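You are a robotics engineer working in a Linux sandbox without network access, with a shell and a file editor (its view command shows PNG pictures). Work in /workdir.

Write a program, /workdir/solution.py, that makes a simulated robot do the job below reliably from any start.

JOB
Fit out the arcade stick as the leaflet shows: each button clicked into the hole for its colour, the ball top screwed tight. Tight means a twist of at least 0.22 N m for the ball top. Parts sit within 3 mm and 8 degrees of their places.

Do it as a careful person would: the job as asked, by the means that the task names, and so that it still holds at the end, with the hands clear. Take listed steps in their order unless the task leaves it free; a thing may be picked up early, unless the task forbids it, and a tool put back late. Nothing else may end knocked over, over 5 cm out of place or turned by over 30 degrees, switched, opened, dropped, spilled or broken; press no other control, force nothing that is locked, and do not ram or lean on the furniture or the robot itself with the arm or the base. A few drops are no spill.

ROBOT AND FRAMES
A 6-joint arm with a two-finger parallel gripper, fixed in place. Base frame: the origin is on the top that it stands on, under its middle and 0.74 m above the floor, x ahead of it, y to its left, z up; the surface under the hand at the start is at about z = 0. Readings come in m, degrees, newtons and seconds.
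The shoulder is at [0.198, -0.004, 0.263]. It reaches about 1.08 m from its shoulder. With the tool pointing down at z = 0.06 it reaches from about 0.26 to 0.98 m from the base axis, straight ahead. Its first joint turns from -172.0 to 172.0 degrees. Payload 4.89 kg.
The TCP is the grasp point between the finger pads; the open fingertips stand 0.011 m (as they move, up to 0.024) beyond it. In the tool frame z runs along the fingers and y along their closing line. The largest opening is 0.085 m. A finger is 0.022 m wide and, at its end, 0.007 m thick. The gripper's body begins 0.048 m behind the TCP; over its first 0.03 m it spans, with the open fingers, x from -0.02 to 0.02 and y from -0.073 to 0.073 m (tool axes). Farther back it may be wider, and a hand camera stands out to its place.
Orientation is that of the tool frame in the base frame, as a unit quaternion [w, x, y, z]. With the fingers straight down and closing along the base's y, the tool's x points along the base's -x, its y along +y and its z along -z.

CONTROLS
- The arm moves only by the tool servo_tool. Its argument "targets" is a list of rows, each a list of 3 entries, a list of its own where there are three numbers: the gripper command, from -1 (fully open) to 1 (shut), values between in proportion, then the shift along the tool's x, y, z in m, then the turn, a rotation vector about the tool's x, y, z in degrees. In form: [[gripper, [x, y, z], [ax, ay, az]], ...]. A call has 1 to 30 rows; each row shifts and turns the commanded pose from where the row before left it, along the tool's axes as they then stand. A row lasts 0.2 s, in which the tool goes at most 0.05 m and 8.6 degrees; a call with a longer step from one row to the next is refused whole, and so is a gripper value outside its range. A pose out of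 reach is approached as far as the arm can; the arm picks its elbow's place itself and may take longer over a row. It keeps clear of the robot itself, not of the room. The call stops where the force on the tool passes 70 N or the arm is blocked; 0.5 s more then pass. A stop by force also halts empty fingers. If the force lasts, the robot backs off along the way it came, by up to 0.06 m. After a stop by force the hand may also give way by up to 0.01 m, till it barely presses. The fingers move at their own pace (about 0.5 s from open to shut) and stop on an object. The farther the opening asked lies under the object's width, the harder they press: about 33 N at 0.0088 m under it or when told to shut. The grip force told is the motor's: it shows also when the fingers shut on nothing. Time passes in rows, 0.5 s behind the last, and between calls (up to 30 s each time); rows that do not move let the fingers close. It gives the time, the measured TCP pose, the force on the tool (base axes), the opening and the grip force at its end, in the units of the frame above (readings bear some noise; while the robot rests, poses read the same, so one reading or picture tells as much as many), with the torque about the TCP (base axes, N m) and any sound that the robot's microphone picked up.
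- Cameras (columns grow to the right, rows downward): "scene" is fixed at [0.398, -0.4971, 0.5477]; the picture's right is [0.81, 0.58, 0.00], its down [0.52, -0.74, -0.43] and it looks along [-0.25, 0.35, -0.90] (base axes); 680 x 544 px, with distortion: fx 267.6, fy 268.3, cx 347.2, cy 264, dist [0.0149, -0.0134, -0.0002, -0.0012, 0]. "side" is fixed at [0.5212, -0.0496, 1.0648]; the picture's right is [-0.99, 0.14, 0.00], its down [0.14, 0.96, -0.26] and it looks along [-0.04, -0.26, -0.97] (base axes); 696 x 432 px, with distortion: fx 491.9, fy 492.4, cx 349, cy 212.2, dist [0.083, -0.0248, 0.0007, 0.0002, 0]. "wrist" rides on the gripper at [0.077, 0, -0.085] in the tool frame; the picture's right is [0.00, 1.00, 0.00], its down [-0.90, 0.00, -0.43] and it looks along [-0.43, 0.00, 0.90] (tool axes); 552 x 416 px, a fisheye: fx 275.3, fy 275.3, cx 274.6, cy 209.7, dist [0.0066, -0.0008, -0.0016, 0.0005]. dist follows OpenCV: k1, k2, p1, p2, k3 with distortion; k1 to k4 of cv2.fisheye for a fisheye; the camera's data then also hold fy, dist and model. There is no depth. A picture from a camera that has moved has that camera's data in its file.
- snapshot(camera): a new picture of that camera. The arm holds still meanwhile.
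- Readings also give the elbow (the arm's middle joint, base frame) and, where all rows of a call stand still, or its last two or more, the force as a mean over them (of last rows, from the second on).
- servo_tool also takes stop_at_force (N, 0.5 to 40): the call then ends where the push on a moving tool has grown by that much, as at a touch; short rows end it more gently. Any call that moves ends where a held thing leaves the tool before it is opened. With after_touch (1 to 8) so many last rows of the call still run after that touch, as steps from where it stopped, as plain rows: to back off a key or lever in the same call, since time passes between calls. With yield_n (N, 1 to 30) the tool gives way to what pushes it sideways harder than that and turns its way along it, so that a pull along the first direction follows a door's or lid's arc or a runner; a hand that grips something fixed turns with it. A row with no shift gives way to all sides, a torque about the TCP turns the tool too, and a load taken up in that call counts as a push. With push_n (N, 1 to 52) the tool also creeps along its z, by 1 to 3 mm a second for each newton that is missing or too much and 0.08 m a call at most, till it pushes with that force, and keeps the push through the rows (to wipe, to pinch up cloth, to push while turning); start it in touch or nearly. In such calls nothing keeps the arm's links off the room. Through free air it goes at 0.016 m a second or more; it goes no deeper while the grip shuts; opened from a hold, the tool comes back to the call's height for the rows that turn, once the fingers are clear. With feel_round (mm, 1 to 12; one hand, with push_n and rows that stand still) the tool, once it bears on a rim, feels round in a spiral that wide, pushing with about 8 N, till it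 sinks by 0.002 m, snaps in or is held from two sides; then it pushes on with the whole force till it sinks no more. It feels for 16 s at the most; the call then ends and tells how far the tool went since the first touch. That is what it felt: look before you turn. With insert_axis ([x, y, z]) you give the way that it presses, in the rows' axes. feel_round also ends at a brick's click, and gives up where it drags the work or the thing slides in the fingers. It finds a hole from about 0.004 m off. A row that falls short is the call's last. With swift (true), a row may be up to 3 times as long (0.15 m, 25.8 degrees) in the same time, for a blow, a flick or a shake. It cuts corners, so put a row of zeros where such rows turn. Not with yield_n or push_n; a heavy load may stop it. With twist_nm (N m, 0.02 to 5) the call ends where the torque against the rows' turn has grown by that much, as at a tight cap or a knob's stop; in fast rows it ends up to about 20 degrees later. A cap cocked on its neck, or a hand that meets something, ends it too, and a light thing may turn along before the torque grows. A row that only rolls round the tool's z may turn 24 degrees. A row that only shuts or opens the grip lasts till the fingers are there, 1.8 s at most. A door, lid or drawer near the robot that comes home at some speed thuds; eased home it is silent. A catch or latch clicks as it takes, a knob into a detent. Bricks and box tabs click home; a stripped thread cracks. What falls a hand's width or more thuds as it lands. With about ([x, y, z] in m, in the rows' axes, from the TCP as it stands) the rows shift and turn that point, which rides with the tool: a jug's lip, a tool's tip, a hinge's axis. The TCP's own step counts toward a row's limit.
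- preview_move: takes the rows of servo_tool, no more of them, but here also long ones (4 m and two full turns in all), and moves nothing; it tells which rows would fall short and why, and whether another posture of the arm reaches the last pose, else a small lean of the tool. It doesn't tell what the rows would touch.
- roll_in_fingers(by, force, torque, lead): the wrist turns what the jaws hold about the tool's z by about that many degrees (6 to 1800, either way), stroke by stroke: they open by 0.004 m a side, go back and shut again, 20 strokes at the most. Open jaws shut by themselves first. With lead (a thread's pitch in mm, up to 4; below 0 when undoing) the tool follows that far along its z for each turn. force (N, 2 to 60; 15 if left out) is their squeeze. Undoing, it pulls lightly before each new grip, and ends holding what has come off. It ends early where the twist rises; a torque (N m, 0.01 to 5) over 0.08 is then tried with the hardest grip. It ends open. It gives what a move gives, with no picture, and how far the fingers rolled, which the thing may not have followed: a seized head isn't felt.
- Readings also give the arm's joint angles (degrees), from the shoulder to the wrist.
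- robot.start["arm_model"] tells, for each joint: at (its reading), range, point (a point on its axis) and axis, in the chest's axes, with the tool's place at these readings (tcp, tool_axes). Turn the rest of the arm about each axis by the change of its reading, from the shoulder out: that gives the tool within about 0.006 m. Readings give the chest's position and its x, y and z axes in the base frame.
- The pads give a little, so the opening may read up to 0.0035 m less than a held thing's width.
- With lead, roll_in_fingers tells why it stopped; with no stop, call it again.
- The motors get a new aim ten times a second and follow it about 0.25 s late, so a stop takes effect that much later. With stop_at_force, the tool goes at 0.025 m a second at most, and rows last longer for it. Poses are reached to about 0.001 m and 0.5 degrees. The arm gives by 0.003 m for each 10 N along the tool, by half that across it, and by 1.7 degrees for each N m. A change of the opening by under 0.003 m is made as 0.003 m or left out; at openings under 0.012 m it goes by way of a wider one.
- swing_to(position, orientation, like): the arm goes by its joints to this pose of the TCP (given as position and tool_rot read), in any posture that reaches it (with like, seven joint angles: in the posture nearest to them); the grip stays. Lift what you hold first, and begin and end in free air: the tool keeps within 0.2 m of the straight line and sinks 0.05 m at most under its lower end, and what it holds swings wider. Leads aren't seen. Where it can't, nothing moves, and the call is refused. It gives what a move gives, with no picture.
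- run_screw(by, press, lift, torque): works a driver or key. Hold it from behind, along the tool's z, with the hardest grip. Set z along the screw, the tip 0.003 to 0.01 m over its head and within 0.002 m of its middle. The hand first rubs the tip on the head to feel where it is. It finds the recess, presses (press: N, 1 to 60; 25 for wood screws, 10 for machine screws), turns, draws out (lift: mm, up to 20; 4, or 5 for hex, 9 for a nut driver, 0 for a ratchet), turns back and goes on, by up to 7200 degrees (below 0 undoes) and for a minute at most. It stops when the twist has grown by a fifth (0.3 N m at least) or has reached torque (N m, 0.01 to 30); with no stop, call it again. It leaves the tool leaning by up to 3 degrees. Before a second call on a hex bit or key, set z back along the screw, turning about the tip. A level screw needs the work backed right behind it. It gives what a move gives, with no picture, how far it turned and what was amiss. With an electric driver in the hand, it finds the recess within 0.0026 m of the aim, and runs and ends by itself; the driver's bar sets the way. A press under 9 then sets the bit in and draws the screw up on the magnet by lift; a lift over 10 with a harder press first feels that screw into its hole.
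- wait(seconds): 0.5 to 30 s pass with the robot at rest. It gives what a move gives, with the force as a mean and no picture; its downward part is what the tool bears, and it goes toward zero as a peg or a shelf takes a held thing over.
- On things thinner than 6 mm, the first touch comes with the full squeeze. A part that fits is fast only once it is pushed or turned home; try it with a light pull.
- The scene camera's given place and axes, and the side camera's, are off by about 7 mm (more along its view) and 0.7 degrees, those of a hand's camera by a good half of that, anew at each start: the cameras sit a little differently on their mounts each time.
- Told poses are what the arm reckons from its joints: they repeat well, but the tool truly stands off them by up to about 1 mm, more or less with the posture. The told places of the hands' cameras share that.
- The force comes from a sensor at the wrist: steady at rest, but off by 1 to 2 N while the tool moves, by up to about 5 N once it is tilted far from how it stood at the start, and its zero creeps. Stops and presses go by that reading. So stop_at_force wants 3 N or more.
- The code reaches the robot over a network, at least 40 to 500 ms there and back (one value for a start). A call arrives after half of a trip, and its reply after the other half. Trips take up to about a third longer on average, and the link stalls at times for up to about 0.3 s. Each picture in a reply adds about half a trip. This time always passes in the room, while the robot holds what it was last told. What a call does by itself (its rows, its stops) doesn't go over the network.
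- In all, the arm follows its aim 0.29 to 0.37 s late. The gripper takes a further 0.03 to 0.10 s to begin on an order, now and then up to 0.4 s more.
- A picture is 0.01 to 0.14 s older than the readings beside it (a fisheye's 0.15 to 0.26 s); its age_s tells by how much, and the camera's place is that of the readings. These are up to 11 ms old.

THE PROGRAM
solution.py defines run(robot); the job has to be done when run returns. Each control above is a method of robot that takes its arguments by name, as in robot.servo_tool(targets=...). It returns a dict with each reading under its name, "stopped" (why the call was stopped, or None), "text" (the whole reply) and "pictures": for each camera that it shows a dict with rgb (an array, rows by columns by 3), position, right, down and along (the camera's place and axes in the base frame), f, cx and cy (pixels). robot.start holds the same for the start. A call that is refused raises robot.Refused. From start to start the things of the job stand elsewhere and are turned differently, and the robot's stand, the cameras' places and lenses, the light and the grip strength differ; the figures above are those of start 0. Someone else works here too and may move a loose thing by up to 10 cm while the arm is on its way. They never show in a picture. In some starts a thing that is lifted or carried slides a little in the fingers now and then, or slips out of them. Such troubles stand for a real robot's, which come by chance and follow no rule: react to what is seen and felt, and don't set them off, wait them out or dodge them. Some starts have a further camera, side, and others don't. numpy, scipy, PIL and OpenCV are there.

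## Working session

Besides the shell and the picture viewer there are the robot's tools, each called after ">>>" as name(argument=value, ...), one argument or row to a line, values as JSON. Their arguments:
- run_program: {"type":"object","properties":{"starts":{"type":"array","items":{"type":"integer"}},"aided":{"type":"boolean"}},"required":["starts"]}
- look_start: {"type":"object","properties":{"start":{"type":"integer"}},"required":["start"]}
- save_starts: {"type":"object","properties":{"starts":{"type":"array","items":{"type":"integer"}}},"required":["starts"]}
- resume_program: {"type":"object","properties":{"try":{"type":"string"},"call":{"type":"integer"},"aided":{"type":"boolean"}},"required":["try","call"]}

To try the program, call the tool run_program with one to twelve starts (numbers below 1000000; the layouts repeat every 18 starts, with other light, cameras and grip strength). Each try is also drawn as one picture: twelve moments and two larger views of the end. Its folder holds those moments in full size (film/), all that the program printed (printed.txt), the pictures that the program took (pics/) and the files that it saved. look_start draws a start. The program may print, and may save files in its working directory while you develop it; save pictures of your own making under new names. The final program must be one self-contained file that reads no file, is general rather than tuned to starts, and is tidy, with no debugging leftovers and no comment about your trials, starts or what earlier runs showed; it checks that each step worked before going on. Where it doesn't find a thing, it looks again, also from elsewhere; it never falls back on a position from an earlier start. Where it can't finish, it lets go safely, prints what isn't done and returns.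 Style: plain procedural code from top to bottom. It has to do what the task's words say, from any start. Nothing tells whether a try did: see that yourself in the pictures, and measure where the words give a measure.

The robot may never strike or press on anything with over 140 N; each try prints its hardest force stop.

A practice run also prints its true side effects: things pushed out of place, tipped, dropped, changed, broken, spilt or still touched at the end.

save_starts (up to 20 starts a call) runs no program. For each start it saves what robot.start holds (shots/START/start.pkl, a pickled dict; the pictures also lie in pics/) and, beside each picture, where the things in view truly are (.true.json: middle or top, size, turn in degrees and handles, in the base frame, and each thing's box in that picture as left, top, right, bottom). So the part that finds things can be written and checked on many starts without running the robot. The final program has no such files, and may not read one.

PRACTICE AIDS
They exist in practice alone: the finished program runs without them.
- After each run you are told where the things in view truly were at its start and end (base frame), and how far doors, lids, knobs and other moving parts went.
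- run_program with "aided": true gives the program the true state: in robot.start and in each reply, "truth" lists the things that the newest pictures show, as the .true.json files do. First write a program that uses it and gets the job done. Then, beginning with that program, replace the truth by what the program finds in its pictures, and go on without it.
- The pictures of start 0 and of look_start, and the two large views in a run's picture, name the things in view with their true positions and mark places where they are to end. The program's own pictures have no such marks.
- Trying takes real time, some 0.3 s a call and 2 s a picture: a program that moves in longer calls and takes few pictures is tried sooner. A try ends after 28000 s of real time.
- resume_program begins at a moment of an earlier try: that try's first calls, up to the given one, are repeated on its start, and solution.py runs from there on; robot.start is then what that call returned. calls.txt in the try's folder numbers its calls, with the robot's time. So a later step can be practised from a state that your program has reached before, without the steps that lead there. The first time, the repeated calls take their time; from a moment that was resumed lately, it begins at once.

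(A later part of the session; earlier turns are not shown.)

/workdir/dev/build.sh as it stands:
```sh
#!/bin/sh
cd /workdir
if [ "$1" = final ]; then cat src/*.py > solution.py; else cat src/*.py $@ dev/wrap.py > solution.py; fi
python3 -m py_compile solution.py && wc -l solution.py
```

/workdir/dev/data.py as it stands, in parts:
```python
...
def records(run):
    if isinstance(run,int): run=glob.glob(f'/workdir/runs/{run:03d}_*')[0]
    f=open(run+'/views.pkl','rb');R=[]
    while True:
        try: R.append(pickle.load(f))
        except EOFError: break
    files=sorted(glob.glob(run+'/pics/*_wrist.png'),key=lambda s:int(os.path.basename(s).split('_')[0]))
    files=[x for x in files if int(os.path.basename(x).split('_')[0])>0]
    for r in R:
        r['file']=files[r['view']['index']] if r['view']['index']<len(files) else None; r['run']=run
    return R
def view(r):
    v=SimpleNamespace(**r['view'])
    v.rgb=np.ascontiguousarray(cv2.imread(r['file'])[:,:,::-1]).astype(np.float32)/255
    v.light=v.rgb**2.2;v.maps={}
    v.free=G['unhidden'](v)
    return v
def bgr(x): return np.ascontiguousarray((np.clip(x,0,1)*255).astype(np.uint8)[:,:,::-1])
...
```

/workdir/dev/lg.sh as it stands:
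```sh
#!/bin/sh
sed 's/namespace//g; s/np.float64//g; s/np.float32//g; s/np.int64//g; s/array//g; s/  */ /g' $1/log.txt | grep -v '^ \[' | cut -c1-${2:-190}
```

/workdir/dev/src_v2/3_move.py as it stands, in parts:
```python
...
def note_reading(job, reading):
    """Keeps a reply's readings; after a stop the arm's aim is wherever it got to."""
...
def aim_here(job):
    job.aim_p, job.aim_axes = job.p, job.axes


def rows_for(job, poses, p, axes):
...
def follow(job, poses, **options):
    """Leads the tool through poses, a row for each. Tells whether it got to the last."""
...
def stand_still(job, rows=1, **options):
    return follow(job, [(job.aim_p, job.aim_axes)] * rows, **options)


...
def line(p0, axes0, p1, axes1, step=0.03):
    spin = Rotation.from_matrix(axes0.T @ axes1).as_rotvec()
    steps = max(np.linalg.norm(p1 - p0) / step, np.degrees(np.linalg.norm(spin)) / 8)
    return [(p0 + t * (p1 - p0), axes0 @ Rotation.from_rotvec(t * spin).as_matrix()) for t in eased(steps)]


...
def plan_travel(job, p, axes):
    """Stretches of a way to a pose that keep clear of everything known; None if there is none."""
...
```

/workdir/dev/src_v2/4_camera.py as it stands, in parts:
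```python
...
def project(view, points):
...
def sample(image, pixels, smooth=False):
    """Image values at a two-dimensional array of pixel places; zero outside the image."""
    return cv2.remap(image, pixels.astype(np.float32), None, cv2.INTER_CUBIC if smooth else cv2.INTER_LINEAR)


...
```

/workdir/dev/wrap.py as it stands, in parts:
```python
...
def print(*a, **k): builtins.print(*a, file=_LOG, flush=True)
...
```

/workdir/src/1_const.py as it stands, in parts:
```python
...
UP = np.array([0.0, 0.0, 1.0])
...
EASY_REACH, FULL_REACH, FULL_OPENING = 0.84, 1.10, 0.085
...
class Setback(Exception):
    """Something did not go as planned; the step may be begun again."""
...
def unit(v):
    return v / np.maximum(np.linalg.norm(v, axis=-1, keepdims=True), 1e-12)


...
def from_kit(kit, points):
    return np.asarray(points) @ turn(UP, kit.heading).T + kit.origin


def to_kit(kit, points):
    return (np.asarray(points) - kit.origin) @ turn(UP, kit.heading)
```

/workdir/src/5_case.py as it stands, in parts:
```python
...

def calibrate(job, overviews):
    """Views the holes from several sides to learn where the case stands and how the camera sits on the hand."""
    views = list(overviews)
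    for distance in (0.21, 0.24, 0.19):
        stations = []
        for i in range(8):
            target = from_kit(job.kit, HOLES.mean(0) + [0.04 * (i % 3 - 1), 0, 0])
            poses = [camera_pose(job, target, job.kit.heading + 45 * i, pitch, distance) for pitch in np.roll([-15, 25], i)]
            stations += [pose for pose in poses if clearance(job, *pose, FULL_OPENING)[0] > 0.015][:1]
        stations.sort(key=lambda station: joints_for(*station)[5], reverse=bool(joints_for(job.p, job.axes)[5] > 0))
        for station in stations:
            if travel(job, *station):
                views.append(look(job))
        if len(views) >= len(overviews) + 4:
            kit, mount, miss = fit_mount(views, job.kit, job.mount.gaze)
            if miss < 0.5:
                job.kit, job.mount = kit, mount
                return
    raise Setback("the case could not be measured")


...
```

View /workdir/dev/o.png

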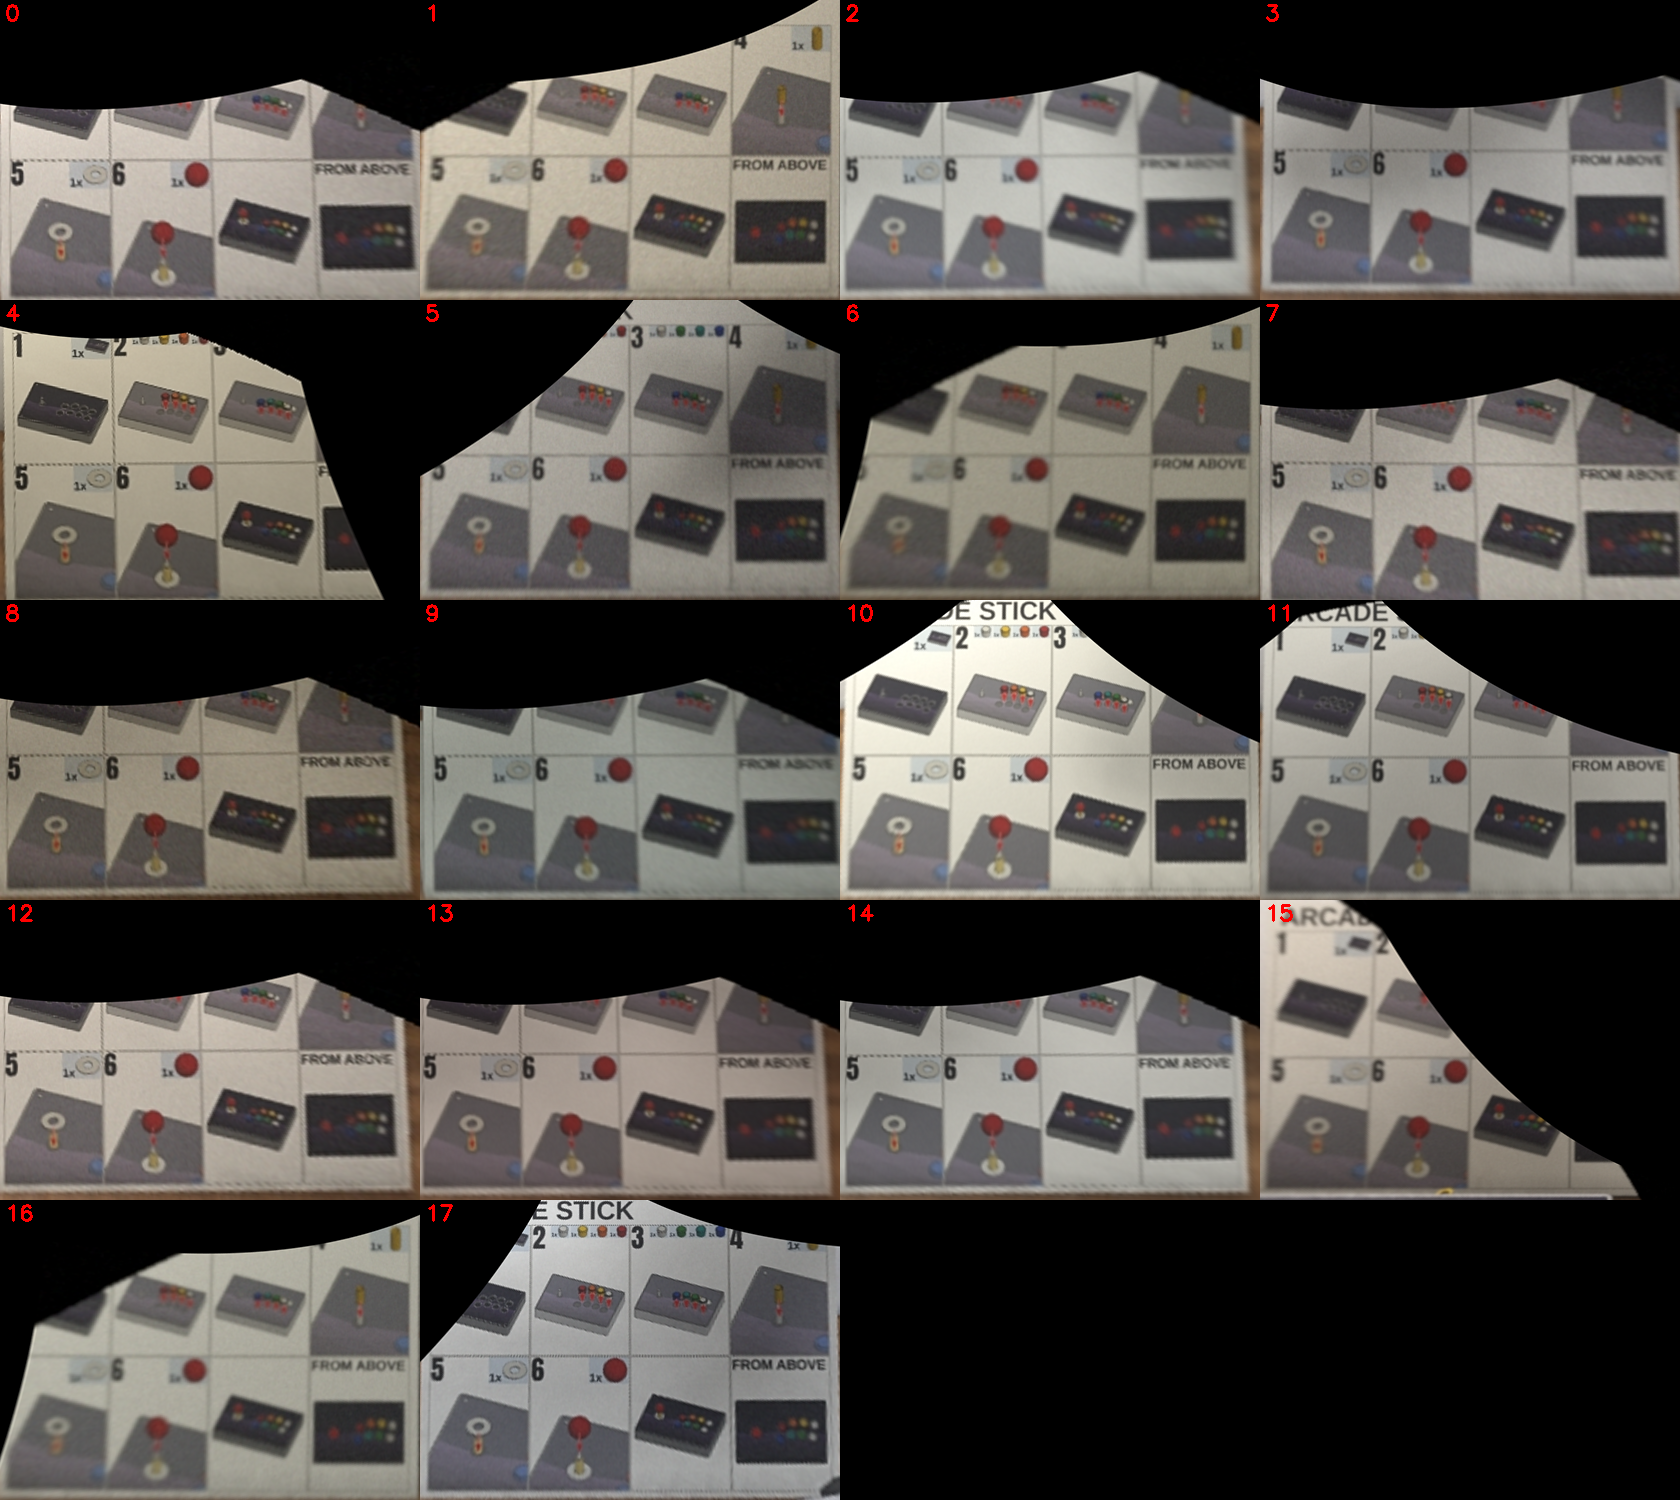

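```bash
cd /workdir; python3 -c "
import cv2,numpy as np
a=cv2.imread('dev/o.png')
def crop(i,x0,y0,x1,y1): 
    r,c=divmod(i,4);return cv2.resize(a[r*300+y0:r*300+y1,c*420+x0:c*420+x1],(540,400),interpolation=cv2.INTER_CUBIC)
cv2.imwrite('dev/o2.png',np.vstack([np.hstack([crop(10,305,190,413,270),crop(10,210,65,318,145),crop(17,210,20,330,140)]),np.hstack([crop(11,305,190,413,270),crop(1,305,190,413,270),crop(12,305,190,413,270)])]))"
```

```text
(no output)
```

View /workdir/dev/o2.png

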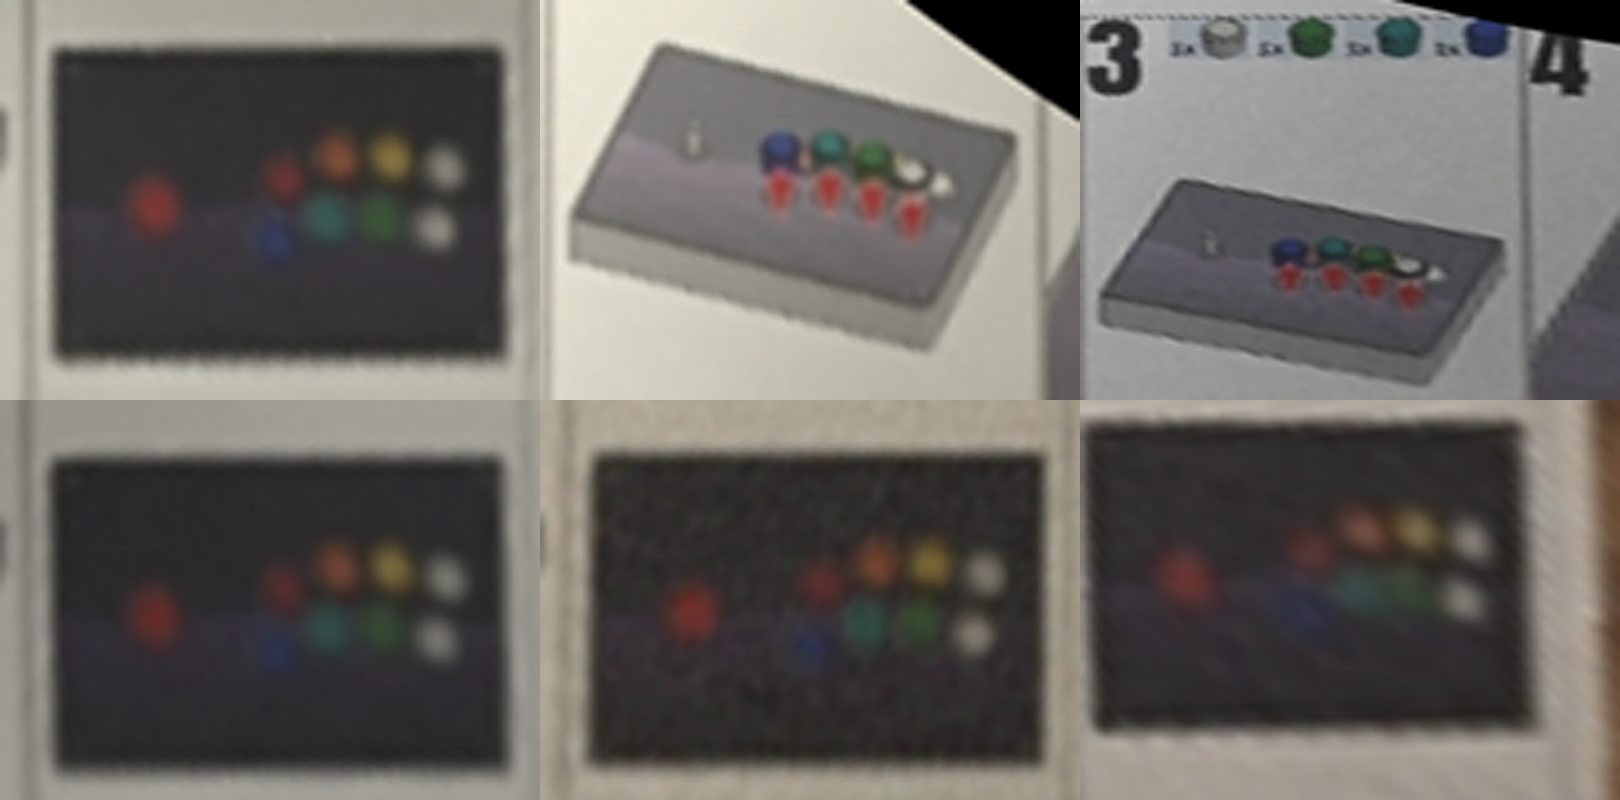

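```bash
cd /workdir; python3 -c "
from PIL import Image
im=Image.open('runs/023_start92/film.png');print(im.size)"
```

```text
(1280, 1000)
```

```bash
cd /workdir; cat > dev/stress.py <<'E'


# ---- practice only: let each part fall once somewhere on its way, and go on after a failed step
_carry, _do_step = carry, do_step
_drop = dict(armed=False, rng=None)
def carry(job, p, axes):
    if _drop["armed"]:
        _drop["armed"] = False
        aim_here(job)
        way = sum(plan_travel(job, p, axes) or [[(job.p, job.axes)]], [])
        k = int(_drop["rng"].integers(0, len(way)))
        follow(job, way[:max(k - 2, 0)])
        some = way[max(k - 2, 0):k + 2]
        rows = rows_for(job, some, job.aim_p, job.aim_axes)
        job.grip = 1 - 2 * (job.held.width + 0.006) / FULL_OPENING
        for row in rows[min(2, k):]: row[0] = job.grip
        job.aim_p, job.aim_axes = some[-1]
        note_reading(job, job.robot.servo_tool(targets=rows)); stand_still(job, 4)
        print("DROP", job.held.kind, k, len(way), to_kit(job.kit, job.p))
        raise Setback("test drop")
    _carry(job, p, axes)
def do_step(job, kind, colour, seat):
    if _drop["rng"] is None: _drop["rng"] = np.random.default_rng(int(abs(job.mount.spin[0]) * 1e9))
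    _drop["armed"] = kind != "button" or _drop["rng"].random() < 0.6
    if not _do_step(job, kind, colour, seat):
        print("FAILED", kind, colour)
        job.parts.append(SimpleNamespace(kind=kind, colour=colour, p=seat, axis=UP, measured=True, fitted=True))
    return True
E
dev/build.sh dev/stress.py
```

```text
1464 solution.py
```

>>> run_program(
  starts=[100,101,102,103,104,105,106,107],
  aided=true,
)

```text
start 100: the program ran to its end; ended at 1672 s after 899 calls; force stops 0; side effects: none; picture: runs/024_start100/film.png
truly, at the start (base frame, m): shaft sleeve middle [0.489, -0.444, 0.023], turned -98.0 degrees; dust washer middle [0.81, -0.305, 0.02], turned -180.0 degrees; red arcade button middle [0.349, -0.129, 0.016], turned 148.0 degrees; orange arcade button middle [0.264, -0.145, 0.015], turned -52.0 degrees; yellow arcade button middle [0.138, -0.395, 0.015], turned 116.0 degrees; white arcade button middle [0.183, -0.141, 0.015], turned -100.0 degrees; blue arcade button middle [0.325, -0.405, 0.023], turned -180.0 degrees; teal arcade button middle [0.316, -0.213, 0.023], turned -113.0 degrees; green arcade button middle [0.248, -0.401, 0.023], turned -89.0 degrees; white arcade button middle [0.228, -0.321, 0.023], turned -73.0 degrees; ball top middle [0.757, -0.339, 0.024], turned 104.0 degrees; arcade stick case middle [0.53, -0.305, 0.054], turned -180.0 degrees; green project board middle [0.53, -0.305, 0.012], turned -180.0 degrees
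truly, at the end (base frame, m): shaft sleeve middle [0.616, -0.302, 0.074], turned -100.0 degrees; dust washer middle [0.615, -0.302, 0.061], turned -84.0 degrees; red arcade button middle [0.527, -0.321, 0.054], turned 57.0 degrees; orange arcade button middle [0.491, -0.335, 0.054], turned -95.0 degrees; yellow arcade button middle [0.454, -0.335, 0.054], turned 154.0 degrees; white arcade button middle [0.424, -0.288, 0.054], turned -137.0 degrees; blue arcade button middle [0.534, -0.281, 0.054], turned -26.0 degrees; teal arcade button middle [0.497, -0.295, 0.054], turned 40.0 degrees; green arcade button middle [0.461, -0.295, 0.054], turned 177.0 degrees; white arcade button middle [0.417, -0.328, 0.054], turned -51.0 degrees; ball top middle [0.616, -0.302, 0.105], turned 6.0 degrees; arcade stick case middle [0.531, -0.305, 0.054], turned -180.0 degrees; green project board middle [0.53, -0.305, 0.012], turned -180.0 degrees; leaflet middle [0.59, -0.567, 0.133], turned -180.0 degrees

start 101: the program ran to its end; ended at 3564 s after 1685 calls; force stops 0; side effects: none; picture: runs/024_start101/film.png
truly, at the start (base frame, m): shaft sleeve middle [0.551, 0.066, 0.023], turned -67.0 degrees; dust washer middle [0.385, 0.046, 0.02], turned -45.0 degrees; red arcade button middle [0.623, -0.447, 0.016], turned -41.0 degrees; orange arcade button middle [0.717, -0.472, 0.023], turned -40.0 degrees; yellow arcade button middle [0.728, -0.362, 0.023], turned 126.0 degrees; white arcade button middle [0.876, -0.195, 0.016], turned 165.0 degrees; blue arcade button middle [0.782, -0.216, 0.023], turned -40.0 degrees; teal arcade button middle [0.822, -0.447, 0.015], turned 132.0 degrees; green arcade button middle [0.922, -0.24,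 0.016], turned -50.0 degrees; white arcade button middle [0.776, -0.301, 0.023], turned 140.0 degrees; ball top middle [0.457, 0.085, 0.024], turned 85.0 degrees; arcade stick case middle [0.583, -0.152, 0.054], turned -45.0 degrees
truly, at the end (base frame, m): shaft sleeve middle [0.315, -0.011, 0.023], turned -138.0 degrees; dust washer middle [0.522, -0.093, 0.061], turned -45.0 degrees; red arcade button middle [0.598, -0.144, 0.054], turned 16.0 degrees; orange arcade button middle [0.633, -0.159, 0.054], turned -25.0 degrees; yellow arcade button middle [0.659, -0.185, 0.054], turned 157.0 degrees; white arcade button middle [0.68, -0.216, 0.054], turned -150.0 degrees; blue arcade button middle [0.564, -0.167, 0.054], turned 12.0 degrees; teal arcade button middle [0.6, -0.183, 0.054], turned 72.0 degrees; green arcade button middle [0.626, -0.209, 0.054], turned -92.0 degrees; white arcade button middle [0.647, -0.239, 0.054], turned 95.0 degrees; ball top middle [0.532, 0.041, 0.025], turned 128.0 degrees; leaflet middle [0.767, 0.032, 0.133], turned -45.0 degrees; arcade stick case middle [0.583, -0.152, 0.054], turned -45.0 degrees; green project board middle [0.583, -0.152, 0.012], turned -45.0 degrees

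start 102: the program ran to its end; ended at 1667 s after 844 calls; force stops 0; side effects: none; picture: runs/024_start102/film.png
truly, at the start (base frame, m): shaft sleeve middle [0.803, -0.229, 0.023], turned 162.0 degrees; dust washer middle [0.86, -0.205, 0.02], turned -180.0 degrees; red arcade button middle [0.349, -0.038, 0.016], turned 176.0 degrees; orange arcade button middle [0.322, -0.325, 0.023], turned 171.0 degrees; yellow arcade button middle [0.375, -0.173, 0.023], turned 180.0 degrees; white arcade button middle [0.19, -0.255, 0.015], turned -74.0 degrees; blue arcade button middle [0.375, -0.305, 0.023], turned 180.0 degrees; teal arcade button middle [0.187, -0.149, 0.015], turned -135.0 degrees; green arcade button middle [0.355, -0.239, 0.023], turned 180.0 degrees; white arcade button middle [0.266, -0.333, 0.023], turned -63.0 degrees; ball top middle [0.794, -0.158, 0.024], turned -159.0 degrees; leaflet middle [0.58, -0.465, 0.133], turned 180.0 degrees; arcade stick case middle [0.58, -0.205, 0.054], turned 180.0 degrees; green project board middle [0.58, -0.205, 0.012], turned 180.0 degrees
truly, at the end (base frame, m): shaft sleeve middle [0.665, -0.202, 0.074], turned 143.0 degrees; dust washer middle [0.665, -0.202, 0.061], turned -28.0 degrees; red arcade button middle [0.576, -0.221, 0.054], turned -122.0 degrees; orange arcade button middle [0.112, -0.566, 0.015], turned 81.0 degrees; yellow arcade button middle [0.503, -0.235, 0.054], turned -166.0 degrees; white arcade button middle [0.474, -0.188, 0.054], turned 32.0 degrees; blue arcade button middle [0.583, -0.181, 0.054], turned 154.0 degrees; teal arcade button middle [0.547, -0.195, 0.054], turned 95.0 degrees; green arcade button middle [0.51, -0.195, 0.054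], turned -94.0 degrees; white arcade button middle [0.467, -0.228, 0.054], turned -29.0 degrees; ball top middle [0.665, -0.202, 0.105], turned 170.0 degrees; arcade stick case middle [0.58, -0.205, 0.054], turned -180.0 degrees; green project board middle [0.58, -0.205, 0.012], turned 180.0 degrees; leaflet middle [0.58, -0.465, 0.133], turned 180.0 degrees

start 103: the program ran to its end; ended at 3059 s after 1518 calls; force stops 0; side effects: none; picture: runs/024_start103/film.png
truly, at the start (base frame, m): shaft sleeve middle [0.65, -0.384, 0.023], turned 110.0 degrees; dust washer middle [0.91, -0.255, 0.02], turned -180.0 degrees; red arcade button middle [0.409, -0.138, 0.023], turned -62.0 degrees; orange arcade button middle [0.356, -0.304, 0.023], turned -92.0 degrees; yellow arcade button middle [0.425, -0.223, 0.023], turned -180.0 degrees; white arcade button middle [0.249, -0.41, 0.015], turned 78.0 degrees; blue arcade button middle [0.425, -0.355, 0.023], turned -180.0 degrees; teal arcade button middle [0.343, -0.08, 0.016], turned -172.0 degrees; green arcade button middle [0.372, -0.246, 0.023], turned -139.0 degrees; white arcade button middle [0.239, -0.193, 0.015], turned -73.0 degrees; ball top middle [0.878, -0.2, 0.024], turned -30.0 degrees; arcade stick case middle [0.63, -0.255, 0.054], turned 180.0 degrees; leaflet middle [0.628, -0.517, 0.133], turned -179.0 degrees; green project board middle [0.63, -0.255, 0.012], turned 180.0 degrees
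truly, at the end (base frame, m): shaft sleeve middle [0.716, -0.252, 0.074], turned 128.0 degrees; dust washer middle [0.742, -0.256, 0.061], turned -172.0 degrees; red arcade button middle [0.627, -0.271, 0.054], turned -68.0 degrees; orange arcade button middle [0.591, -0.285, 0.054], turned -105.0 degrees; yellow arcade button middle [0.554, -0.285, 0.054], turned -132.0 degrees; white arcade button middle [0.22, -0.63, 0.015], turned 63.0 degrees; blue arcade button middle [0.634, -0.231, 0.054], turned -155.0 degrees; teal arcade button middle [0.598, -0.245, 0.054], turned -61.0 degrees; green arcade button middle [0.561, -0.245, 0.055], turned -121.0 degrees; white arcade button middle [0.518, -0.278, 0.054], turned -42.0 degrees; ball top middle [0.716, -0.252, 0.105], turned 35.0 degrees; arcade stick case middle [0.631, -0.255, 0.054], turned -180.0 degrees; green project board middle [0.63, -0.255, 0.012], turned 180.0 degrees; leaflet middle [0.628, -0.517, 0.133], turned -179.0 degrees

start 104: the program ran to its end; ended at 1488 s after 798 calls; force stops 0; side effects: none; picture: runs/024_start104/film.png
truly, at the start (base frame, m): shaft sleeve middle [0.784, -0.237, 0.023], turned -147.0 degrees; dust washer middle [0.86, -0.205, 0.02], turned -180.0 degrees; red arcade button middle [0.389, -0.076, 0.023], turned -82.0 degrees; orange arcade button middle [0.315, -0.328, 0.023], turned -95.0 degrees; yellow arcade button middle [0.375, -0.173, 0.023], turned -180.0 degrees; white arcade button middle [0.321, -0.241, 0.023], turned -176.0 degrees; blue arcade button middle [0.375, -0.305, 0.023], turned -180.0 degrees; teal arcade button middle [0.268, -0.028, 0.016], turned -2.0 degrees; green arcade button middle [0.188,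 -0.268, 0.015], turned 121.0 degrees; white arcade button middle [0.306, -0.141, 0.023], turned 93.0 degrees; ball top middle [0.797, -0.099, 0.024], turned 77.0 degrees; arcade stick case middle [0.58, -0.205, 0.054], turned 180.0 degrees; green project board middle [0.58, -0.205, 0.012], turned 180.0 degrees; leaflet middle [0.58, -0.465, 0.133], turned 180.0 degrees
truly, at the end (base frame, m): shaft sleeve middle [0.666, -0.203, 0.074], turned -150.0 degrees; dust washer middle [0.666, -0.202, 0.061], turned -165.0 degrees; red arcade button middle [0.577, -0.221, 0.054], turned -11.0 degrees; orange arcade button middle [0.54, -0.235, 0.054], turned -146.0 degrees; yellow arcade button middle [0.504, -0.235, 0.054], turned -167.0 degrees; white arcade button middle [0.474, -0.188, 0.054], turned 56.0 degrees; blue arcade button middle [0.584, -0.181, 0.054], turned -139.0 degrees; teal arcade button middle [0.547, -0.195, 0.054], turned 13.0 degrees; green arcade button middle [0.511, -0.195, 0.054], turned 177.0 degrees; white arcade button middle [0.467, -0.228, 0.054], turned 130.0 degrees; ball top middle [0.666, -0.203, 0.105], turned 42.0 degrees; arcade stick case middle [0.581, -0.205, 0.054], turned -180.0 degrees; green project board middle [0.58, -0.205, 0.012], turned -180.0 degrees; leaflet middle [0.58, -0.465, 0.133], turned 180.0 degrees

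start 105: the program ran to its end; ended at 1380 s after 696 calls; force stops 0; side effects: none; picture: runs/024_start105/film.png
truly, at the start (base frame, m): shaft sleeve middle [0.434, -0.427, 0.023], turned -38.0 degrees; dust washer middle [0.305, -0.14, 0.02], turned -90.0 degrees; red arcade button middle [0.451, -0.81, 0.015], turned 95.0 degrees; orange arcade button middle [0.347, -0.704, 0.023], turned 23.0 degrees; yellow arcade button middle [0.231, -0.629, 0.023], turned -43.0 degrees; white arcade button middle [0.479, -0.687, 0.016], turned 85.0 degrees; blue arcade button middle [0.368, -0.612, 0.023], turned 83.0 degrees; teal arcade button middle [0.179, -0.718, 0.023], turned -55.0 degrees; green arcade button middle [0.269, -0.804, 0.015], turned 58.0 degrees; white arcade button middle [0.248, -0.716, 0.023], turned 45.0 degrees; ball top middle [0.366, -0.128, 0.024], turned -180.0 degrees; leaflet middle [0.565, -0.42, 0.133], turned -90.0 degrees; arcade stick case middle [0.305, -0.42, 0.054], turned -90.0 degrees; green project board middle [0.305, -0.42, 0.012], turned -90.0 degrees
truly, at the end (base frame, m): shaft sleeve middle [0.302, -0.333, 0.074], turned -8.0 degrees; dust washer middle [0.302, -0.333, 0.061], turned -96.0 degrees; red arcade button middle [0.32, -0.422, 0.054], turned 33.0 degrees; orange arcade button middle [0.334, -0.459, 0.054], turned 177.0 degrees; yellow arcade button middle [0.335, -0.495, 0.054], turned 42.0 degrees; white arcade button middle [0.288, -0.525, 0.054], turned -153.0 degrees; blue arcade button middle [0.28, -0.415, 0.054], turned 152.0 degrees; teal arcade button middle [0.294, -0.452, 0.054], turned 30.0 degrees; green arcade button middle [0.295, -0.488, 0.054], turned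 87.0 degrees; white arcade button middle [0.328, -0.532, 0.054], turned 63.0 degrees; ball top middle [0.302, -0.333, 0.105], turned 62.0 degrees; arcade stick case middle [0.304, -0.418, 0.054], turned -90.0 degrees; green project board middle [0.305, -0.42, 0.012], turned -90.0 degrees; leaflet middle [0.565, -0.42, 0.133], turned -90.0 degrees

start 106: the program crashed; ended at 3025 s after 1907 calls; force stops 0; side effects: none; picture: runs/024_start106/film.png
truly, at the start (base frame, m): shaft sleeve middle [0.818, -0.388, 0.023], turned 115.0 degrees; dust washer middle [0.91, -0.255, 0.02], turned 180.0 degrees; red arcade button middle [0.334, -0.154, 0.023], turned -93.0 degrees; orange arcade button middle [0.317, -0.225, 0.023], turned 165.0 degrees; yellow arcade button middle [0.406, -0.094, 0.019], turned 176.0 degrees; white arcade button middle [0.252, -0.248, 0.015], turned 18.0 degrees; blue arcade button middle [0.434, -0.365, 0.023], turned -163.0 degrees; teal arcade button middle [0.325, -0.416, 0.019], turned -4.0 degrees; green arcade button middle [0.407, -0.215, 0.023], turned -55.0 degrees; white arcade button middle [0.395, -0.154, 0.023], turned 96.0 degrees; ball top middle [0.893, -0.393, 0.024], turned -158.0 degrees
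truly, at the end (base frame, m): shaft sleeve middle [0.818, -0.388, 0.023], turned 115.0 degrees; dust washer middle [0.91, -0.255, 0.02], turned -180.0 degrees; red arcade button middle [0.481, 0.124, 0.015], turned -110.0 degrees; orange arcade button middle [0.59, -0.285, 0.054], turned -116.0 degrees; yellow arcade button middle [0.341, -0.301, 0.023], turned -137.0 degrees; white arcade button middle [0.519, -0.276, 0.068], turned 64.0 degrees; blue arcade button middle [0.434, -0.365, 0.023], turned -163.0 degrees; teal arcade button middle [0.326, -0.416, 0.019], turned -7.0 degrees; green arcade button middle [0.407, -0.215, 0.023], turned -55.0 degrees; white arcade button middle [0.42, -0.3, 0.023], turned 39.0 degrees; ball top middle [0.893, -0.393, 0.024], turned -157.0 degrees
Traceback (most recent call last):
  File "solution.py", line 1462, in run
    try: _run(_Spy(robot))
         ~~~~^^^^^^^^^^^^^
  File "solution.py", line 1387, in run
    if not do_step(job, kind, colour, from_kit(job.kit, seat)):
           ~~~~~~~^^^^^^^^^^^^^^^^^^^^^^^^^^^^^^^^^^^^^^^^^^^^
  File "solution.py", line 1423, in do_step
    if not _do_step(job, kind, colour, seat):
           ~~~~~~~~^^^^^^^^^^^^^^^^^^^^^^^^^
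  File "solution.py", line 1344, in do_step
    bring(job, kind, colour, seat)
    ~~~~~^^^^^^^^^^^^^^^^^^^^^^^^^
  File "solution.py", line 1258, in bring
    part = find_part(job, kind, colour)
  File "solution.py", line 931, in find_part
    survey(job, stations, half)
    ~~~~~~^^^^^^^^^^^^^^^^^^^^^
  File "solution.py", line 842, in survey
    list_parts(job, views, half)
    ~~~~~~~~~~^^^^^^^^^^^^^^^^^^
  File "solution.py", line 826, in list_parts
    blobs = find_blobs(job, views, set(wanted), job.kit.origin, half)
  File "solution.py", line 804, in find_blobs
    score[(np.abs(grid - middle)[..., :2].max(-1) > half) | (np.linalg.norm(grid - SHOULDER, axis=-1) > FULL_REACH)] = 0
    ~~~~~^^^^^^^^^^^^^^^^^^^^^^^^^^^^^^^^^^^^^^^^^^^^^^^^^^^^^^^^^^^^^^^^^^^^^^^^^^^^^^^^^^^^^^^^^^^^^^^^^^^^^^^^^^^
IndexError: boolean index did not match indexed array along axis 0; size of axis is 4 but size of corresponding boolean axis is 429

start 107: the program ran to its end; ended at 1639 s after 829 calls; force stops 0; side effects: none; picture: runs/024_start107/film.png
truly, at the start (base frame, m): shaft sleeve middle [0.406, -0.22, 0.023], turned -155.0 degrees; dust washer middle [0.305, -0.14, 0.02], turned -90.0 degrees; red arcade button middle [0.36, -0.8, 0.015], turned -41.0 degrees; orange arcade button middle [0.397, -0.737, 0.023], turned -19.0 degrees; yellow arcade button middle [0.202, -0.646, 0.023], turned 107.0 degrees; white arcade button middle [0.275, -0.813, 0.015], turned -90.0 degrees; blue arcade button middle [0.422, -0.64, 0.023], turned 86.0 degrees; teal arcade button middle [0.126, -0.732, 0.016], turned -91.0 degrees; green arcade button middle [0.328, -0.682, 0.023], turned 141.0 degrees; white arcade button middle [0.257, -0.69,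 0.023], turned 102.0 degrees; ball top middle [0.296, -0.207, 0.024], turned 101.0 degrees; arcade stick case middle [0.305, -0.42, 0.054], turned -90.0 degrees; green project board middle [0.305, -0.42, 0.012], turned -90.0 degrees; leaflet middle [0.565, -0.42, 0.133], turned -90.0 degrees
truly, at the end (base frame, m): shaft sleeve middle [0.302, -0.332, 0.074], turned 166.0 degrees; dust washer middle [0.302, -0.332, 0.061], turned -92.0 degrees; red arcade button middle [0.32, -0.421, 0.054], turned 40.0 degrees; orange arcade button middle [0.335, -0.457, 0.054], turned 20.0 degrees; yellow arcade button middle [0.335, -0.494, 0.054], turned 121.0 degrees; white arcade button middle [0.328, -0.531, 0.054], turned -78.0 degrees; blue arcade button middle [0.28, -0.414, 0.054], turned -64.0 degrees; teal arcade button middle [0.295, -0.451, 0.054], turned -25.0 degrees; green arcade button middle [0.295, -0.487, 0.054], turned 18.0 degrees; white arcade button middle [0.288, -0.524, 0.054], turned -98.0 degrees; ball top middle [0.302, -0.332, 0.105], turned 77.0 degrees; arcade stick case middle [0.304, -0.417, 0.054], turned -90.0 degrees; green project board middle [0.305, -0.42, 0.012], turned -90.0 degrees; leaflet middle [0.565, -0.42, 0.133], turned -90.0 degrees
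```

```bash
cd /workdir; cat > dev/sb.sh <<'E'
#!/bin/sh
for r in "$@"; do echo "== $r drops $(grep -c ^DROP $r/log.txt)"; /workdir/dev/lg.sh $r 110 | grep -E '^(The|FAILED|Not done|Stopped)' | grep -v "test drop" | uniq -c; done
E
chmod +x dev/sb.sh; dev/sb.sh runs/024_*
```

```text
== runs/024_start100 drops 9
      2 The white washer: the grip is not on the part.
== runs/024_start101 drops 9
      1 The white button: the grip is not on the part.
      1 The white button: the fingers met something.
      7 The brass sleeve: the part could not be stood up.
      1 FAILED sleeve brass
      7 The red ball: no way was found to take the part.
      1 FAILED ball red
== runs/024_start102 drops 9
      7 The orange button: no way was found to take the part.
      1 FAILED button orange
      2 The white button: the part has moved.
      1 The white button: the part is not at its seat.
== runs/024_start103 drops 10
      2 The white button: no way was found to take the part.
      5 The white button: no white button was found.
      1 FAILED button white
      7 The green button: no way was found to take the part.
      1 FAILED button green
      7 The white washer: no white washer was found.
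      1 FAILED washer white
== runs/024_start104 drops 10
      1 The teal button: the part was lost in lifting.
== runs/024_start105 drops 7
      1 The yellow button: the part did not get there.
      1 The orange button: no way was found to take the part.
== runs/024_start106 drops 3
      7 The white button: the part could not be stood up.
      1 FAILED button white
      8 The yellow button: the part could not be stood up.
      1 FAILED button yellow
      1 The red button: no red button was found.
== runs/024_start107 drops 7
      1 The orange button: the part has moved.
```

```bash
cd /workdir; dev/lg.sh runs/024_start101 215 | sed -n '/== sleeve/,/FAILED sleeve/p' | grep -v "^before" | head -24; dev/lg.sh runs/024_start101 215 | sed -n '/== ball/,/FAILED ball/p' | grep -v "^before" | head -16
```

```text
== sleeve brass 1511.8
measure brass 2 ('sleeve', ([0.5491, 0.066 , 0.0218]), ([-0., 0., 1.]), ([0.75, 0.86, 0.47, 0.47]))
plan sleeve brass 1.0 (([0.014, 0.007, 0.006, 0. , 0. , 0. , 0. ]), True, 'open', 0.011, 'tilt', (0.0), ([-0.085 , -0.0022, 0.1008]), (0.0))
DROP sleeve 11 13 [-0.0847 -0.0019 0.1637]
The brass sleeve: test drop.
SETBACK None

== sleeve brass 1558.6
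measure brass 0 None
listed [('white', ([0.385, 0.047, 0.025]), 0.98), ('red', ([0.455, 0.087, 0.025]), 0.98), ('brass', ([0.48 , 0.032, 0.025]), 0.66)]
measure brass 2 ('sleeve', ([0.4884, 0.0298, 0.0138]), ([-0.9525, 0.3045, 0.0107]), ([0.91, 0.99, 0.98, 0.66]))
plan sleeve brass 285.0 (([ 0.014, 0.007, 0.003, 0.006, 66. , 0. , 50. ]), False, 'open', 0.011, 'tilt', (23.0), ([-0.2745, -0.1055, 0.0327]), (66.0))
measure brass 2 ('sleeve', ([ 0.3121, -0.01 , 0.0225]), ([ 0., -0., 1.]), ([0.97, 1.06, 0.55, 0.35]))
plan sleeve brass 70.0 (([ 0.014, 0.007, 0.006, 0. , -10. , 0. , 0. ]), False, 'open', 0.011, 'tilt', (10.0), ([-0.2872, -0.0884, 0.0475]), (10.0))
measure brass 2 ('sleeve', ([ 0.3118, -0.0098, 0.0223]), ([ 0., -0., 1.]), ([0.88, 0.98, 0.53, 0.5 ]))
plan sleeve brass 70.0 (([ 0.014, 0.007, 0.006, 0. , -10. , 0. , 0. ]), False, 'open', 0.011, 'tilt', (10.0), ([-0.2872, -0.0884, 0.0475]), (10.0))
measure brass 2 ('sleeve', ([ 0.3132, -0.0099, 0.0224]), ([ 0., -0., 1.]), ([0.92, 0.97, 0.5 , 0.49]))
plan sleeve brass 70.0 (([ 0.014, 0.007, 0.006, 0. , -10. , 0. , 0. ]), False, 'open', 0.011, 'tilt', (10.0), ([-0.2872, -0.0884, 0.0475]), (10.0))
measure brass 2 ('sleeve', ([ 0.3119, -0.0098, 0.0225]), ([ 0., -0., 1.]), ([0.92, 0.99, 0.39, 0.39]))
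plan sleeve brass 70.0 (([ 0.014, 0.007, 0.006, 0. , -10. , 0. , 0. ]), False, 'open', 0.011, 'tilt', (10.0), ([-0.2872, -0.0884, 0.0475]), (10.0))
The brass sleeve: the part could not be stood up.
SETBACK None

== sleeve brass 1823.1
== ball red 3348.8
ball 0.00032240544995718566 [ 0. 0. -1.] 0.0
ball 0.000543168607034494 [ 0. 0. -1.] 0.0
measure red 3 ('ball', ([0.4554, 0.0852, 0.0229]), ([-0., 0., 1.]), ([0.89, 1.07, 0.58, 0.54]))
plan ball red 4.0 (([0.035, 0. , 0.009, 0. , 0. , 0. , 0. ]), True, 'open', 0.011, 'tilt', (0.0), ([-0.085 , -0.0022, 0.125 ]), (0.0))
DROP ball 4 10 [-0.1452 0.0384 0.1262]
The red ball: test drop.
SETBACK None

== ball red 3396.0
measure red 0 None
listed [('red', ([0.53 , 0.042, 0.025]), 0.66)]
ball 0.001466991490094301 [-0.5703 0.0888 0.8166] 1.1919402480125427
ball 0.0018658240274452374 [-0.5703 0.0888 0.8166] 1.0538272607797996
measure red 3 ('ball', ([0.5298, 0.0418, 0.0243]), ([ 0.5703, -0.0888, -0.8166]), ([0.89, 1.01, 0.66, 0.54]))
plan ball red inf None
```

```bash
cd /workdir; dev/lg.sh runs/024_start102 215 | sed -n '/== button orange/,/FAILED/p' | grep -v "^before" | head -14; echo; echo 106; dev/lg.sh runs/024_start106 215 | sed -n '/== button white/,/FAILED/p' | grep -v "^before" | head -24
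```

```text
== button orange 187.5
measure orange 2 ('button', ([ 0.322 , -0.3252, 0.0314]), ([ 0., -0., 1.]), ([0.78, 0.86, 0.56, 0.47]))
plan button orange 2.0 (([0.033, 0. , 0.005, 0. , 0. , 0. , 0. ]), True, 'open', 0.011, 'tilt', (0.0), ([0.0408, 0.0298, 0.0948]), (0.0))
DROP button 7 20 [0.172 0.102 0.1427]
The orange button: test drop.
SETBACK None

== button orange 224.9
measure orange 0 None
listed [('white', ([ 0.86 , -0.205, 0.026]), 0.98), ('red', ([ 0.795, -0.157, 0.026]), 0.97), ('teal', ([ 0.185, -0.147, 0.018]), 0.96), ('red', ([ 0.348, -0.042, 0.018]), 0.96), ('blue', ([ 0.375, -0.305, 0.026]), 
measure orange 3 ('button', ([ 0.1126, -0.5653, 0.0072]), ([-0.0084, -0.0147, -0.9999]), ([0.62, 0.6 , 0.47, 0.44]))
plan button orange inf None
The orange button: no way was found to take the part.
SETBACK None

106
== button white 38.8
measure white 2 ('button', ([ 0.2525, -0.2476, 0.0245]), ([0., 0., 1.]), ([0.81, 0.9 , 0.62, 0.52]))
plan button white 1.0 (([0.033, 0. , 0.005, 0. , 0. , 0. , 0. ]), True, 'open', 0.011, 'tilt', (0.0), ([0.1137, 0.0228, 0.0948]), (0.0))
DROP button 16 18 [0.1133 0.0228 0.1261]
The white button: test drop.
SETBACK None

== button white 78.2
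measure white 0 None
listed [('blue', ([ 0.435, -0.365, 0.026]), 0.99), ('red', ([ 0.893, -0.393, 0.026]), 0.99), ('white', ([ 0.91 , -0.255, 0.026]), 0.98), ('orange', ([ 0.315, -0.223, 0.026]), 0.98), ('green', ([ 0.408, -0.213, 0.026
measure white 2 ('button', ([ 0.3949, -0.1537, 0.0322]), ([ 0., -0., 1.]), ([0.79, 0.87, 0.57, 0.51]))
plan button white 62.0 (([0.033, 0. , 0.005, 0. , 0. , 0. , 0. ]), False, 'open', 0.011, 'tilt', (0.0), ([0.21 , 0.045 , 0.0503]), (0.0))
measure white 2 ('button', ([ 0.4196, -0.3003, 0.0321]), ([0., 0., 1.]), ([0.84, 0.88, 0.58, 0.51]))
plan button white 60.0 (([0.033, 0. , 0.005, 0. , 0. , 0. , 0. ]), False, 'open', 0.011, 'tilt', (0.0), ([0.21 , 0.045 , 0.0503]), (0.0))
measure white 2 ('button', ([ 0.4207, -0.3 , 0.0322]), ([-0., 0., 1.]), ([0.78, 0.84, 0.56, 0.49]))
plan button white 61.0 (([0.033, 0. , 0.005, 0. , 0. , 0. , 0. ]), False, 'open', 0.011, 'tilt', (0.0), ([0.21 , 0.045 , 0.0503]), (0.0))
measure white 2 ('button', ([ 0.42 , -0.2995, 0.0319]), ([-0., -0., 1.]), ([0.84, 0.88, 0.59, 0.47]))
plan button white 61.0 (([0.033, 0. , 0.005, 0. , 0. , 0. , 0. ]), False, 'open', 0.011, 'tilt', (0.0), ([0.21 , 0.045 , 0.0503]), (0.0))
measure white 2 ('button', ([ 0.4203, -0.3008, 0.0321]), ([-0., 0., 1.]), ([0.8 , 0.86, 0.55, 0.51]))
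plan button white 61.0 (([0.033, 0. , 0.005, 0. , 0. , 0. , 0. ]), False, 'open', 0.011, 'tilt', (0.0), ([0.21 , 0.045 , 0.0503]), (0.0))
The white button: the part could not be stood up.
SETBACK None

== button white 282.3
```

```bash
cd /workdir; python3 - <<'E'
import cv2,numpy as np,glob
I=[]
for s in (100,101,102,103,105,106):
    f=sorted(glob.glob(f'runs/024_start{s}/film/*.png'))[-1]
    I.append(cv2.resize(cv2.imread(f),(600,450)))
cv2.imwrite('dev/o.png',np.vstack([np.hstack(I[:3]),np.hstack(I[3:])]))
E
dev/lg.sh runs/024_start103 260 | sed -n '/== washer/,/FAILED/p' | grep -v "^before" | head -20
```

```text
== washer white 1682.8
measure white 2 ('washer', ([ 0.9102, -0.2546, 0.0213]), ([ 0., -0., 1.]), ([1.02, 1.07, 0.47, 0.44]))
plan washer white 14.0 (([ 0.038, -0.001, 0.004, 0. , 0. , 0. , 0. ]), True, 'open', 0.011, 'tilt', (0.0), ([-0.085 , -0.0022, 0.0877]), (0.0))
DROP washer 10 12 [-0.0849 -0.0033 0.1433]
The white washer: test drop.
SETBACK None

== washer white 1717.2
measure white 0 None
listed [('red', ([ 0.878, -0.2 , 0.026]), 0.98), ('white', ([0.925, 0.085, 0.018]), 0.4)]
measure white 0 None
measure white 0 None
measure white 0 None
listed [('red', ([ 0.878, -0.2 , 0.026]), 0.97), ('white', ([ 0.68 , -0.29 , 0.078]), 0.23)]
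measure white 2 ('washer', ([ 0.6618, -0.2753, 0.0617]), ([ 0., -0., 1.]), ([0.13, 0.22, 0.18, 0.17]))
measure white 0 None
measure white 0 None
measure white 0 None
measure white 0 None
measure white 2 ('button', ([ 0.7389, -0.3376, 0.0837]), ([-0., 0., 1.]), ([0.15, 0.2 , 0.19, 0.18]))
```

View /workdir/dev/o.png

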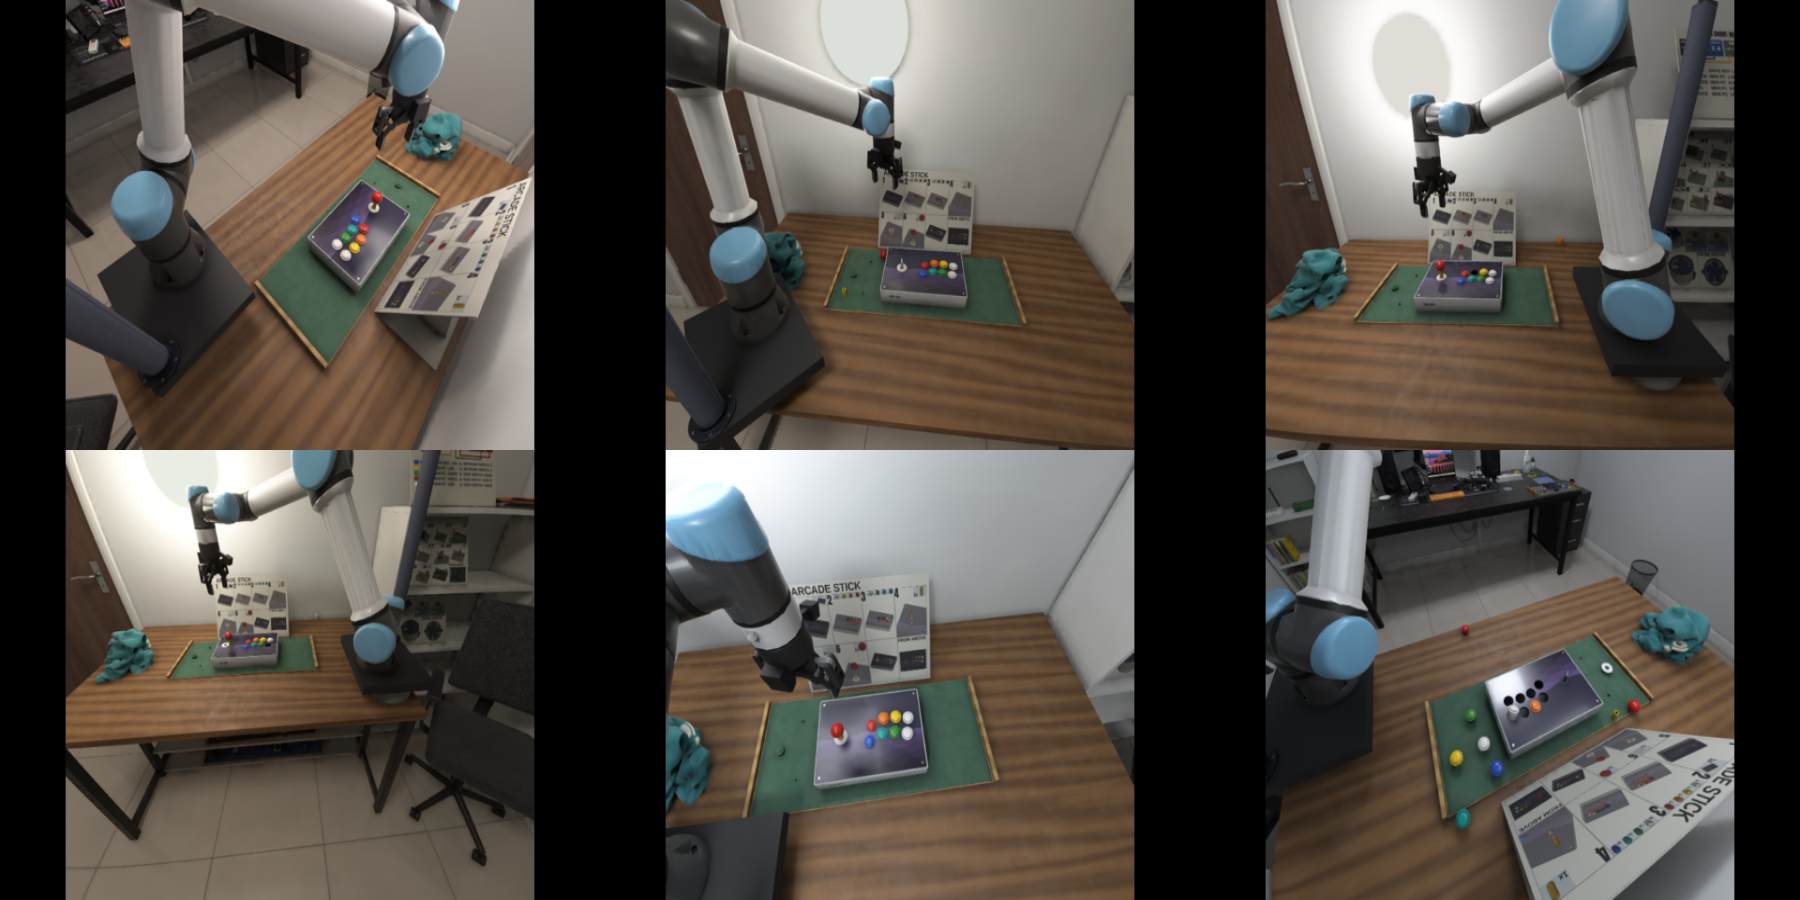

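```bash
cd /workdir; cat > dev/t_wall.py <<'E'
from data import *
globals().update(G)
out=[]
for run in ('024_start102','024_start103','024_start101','024_start100','024_start105','023_start91'):
    R=records('/workdir/runs/'+run);kit=R[-1]['kit']
    x,y=np.meshgrid(np.arange(-.9,.9,.002),np.arange(.55,-.5,-.002));P=from_kit(kit,np.stack([x,y,0*x],-1))
    acc=np.zeros(x.shape+(3,));W=np.zeros(x.shape)
    for r in [r for r in R[3:] if 'overview' in r['tag']][:14]:
        v=view(r);px=project(v,P);w=sample(v.free,px)*unit(v.p-P)[...,2].clip(0)**8/np.linalg.norm(v.p-P,axis=-1)**4
        im=sample(v.rgb,px);m=w>W;acc[m]=im[m];W[m]=w[m]
    c=bgr(acc)
    for Y in (.37,.40,.43): cv2.line(c,(0,int((.55-Y)/.002)),(900,int((.55-Y)/.002)),(255,0,255),1)
    cv2.putText(c,run,(5,20),0,.7,(0,0,255),2);out.append(c)
cv2.imwrite('/workdir/dev/o.png',np.vstack([np.hstack(out[i:i+2]) for i in (0,2,4)]))
E
dev/py dev/t_wall.py
```

```text
(no output)
```

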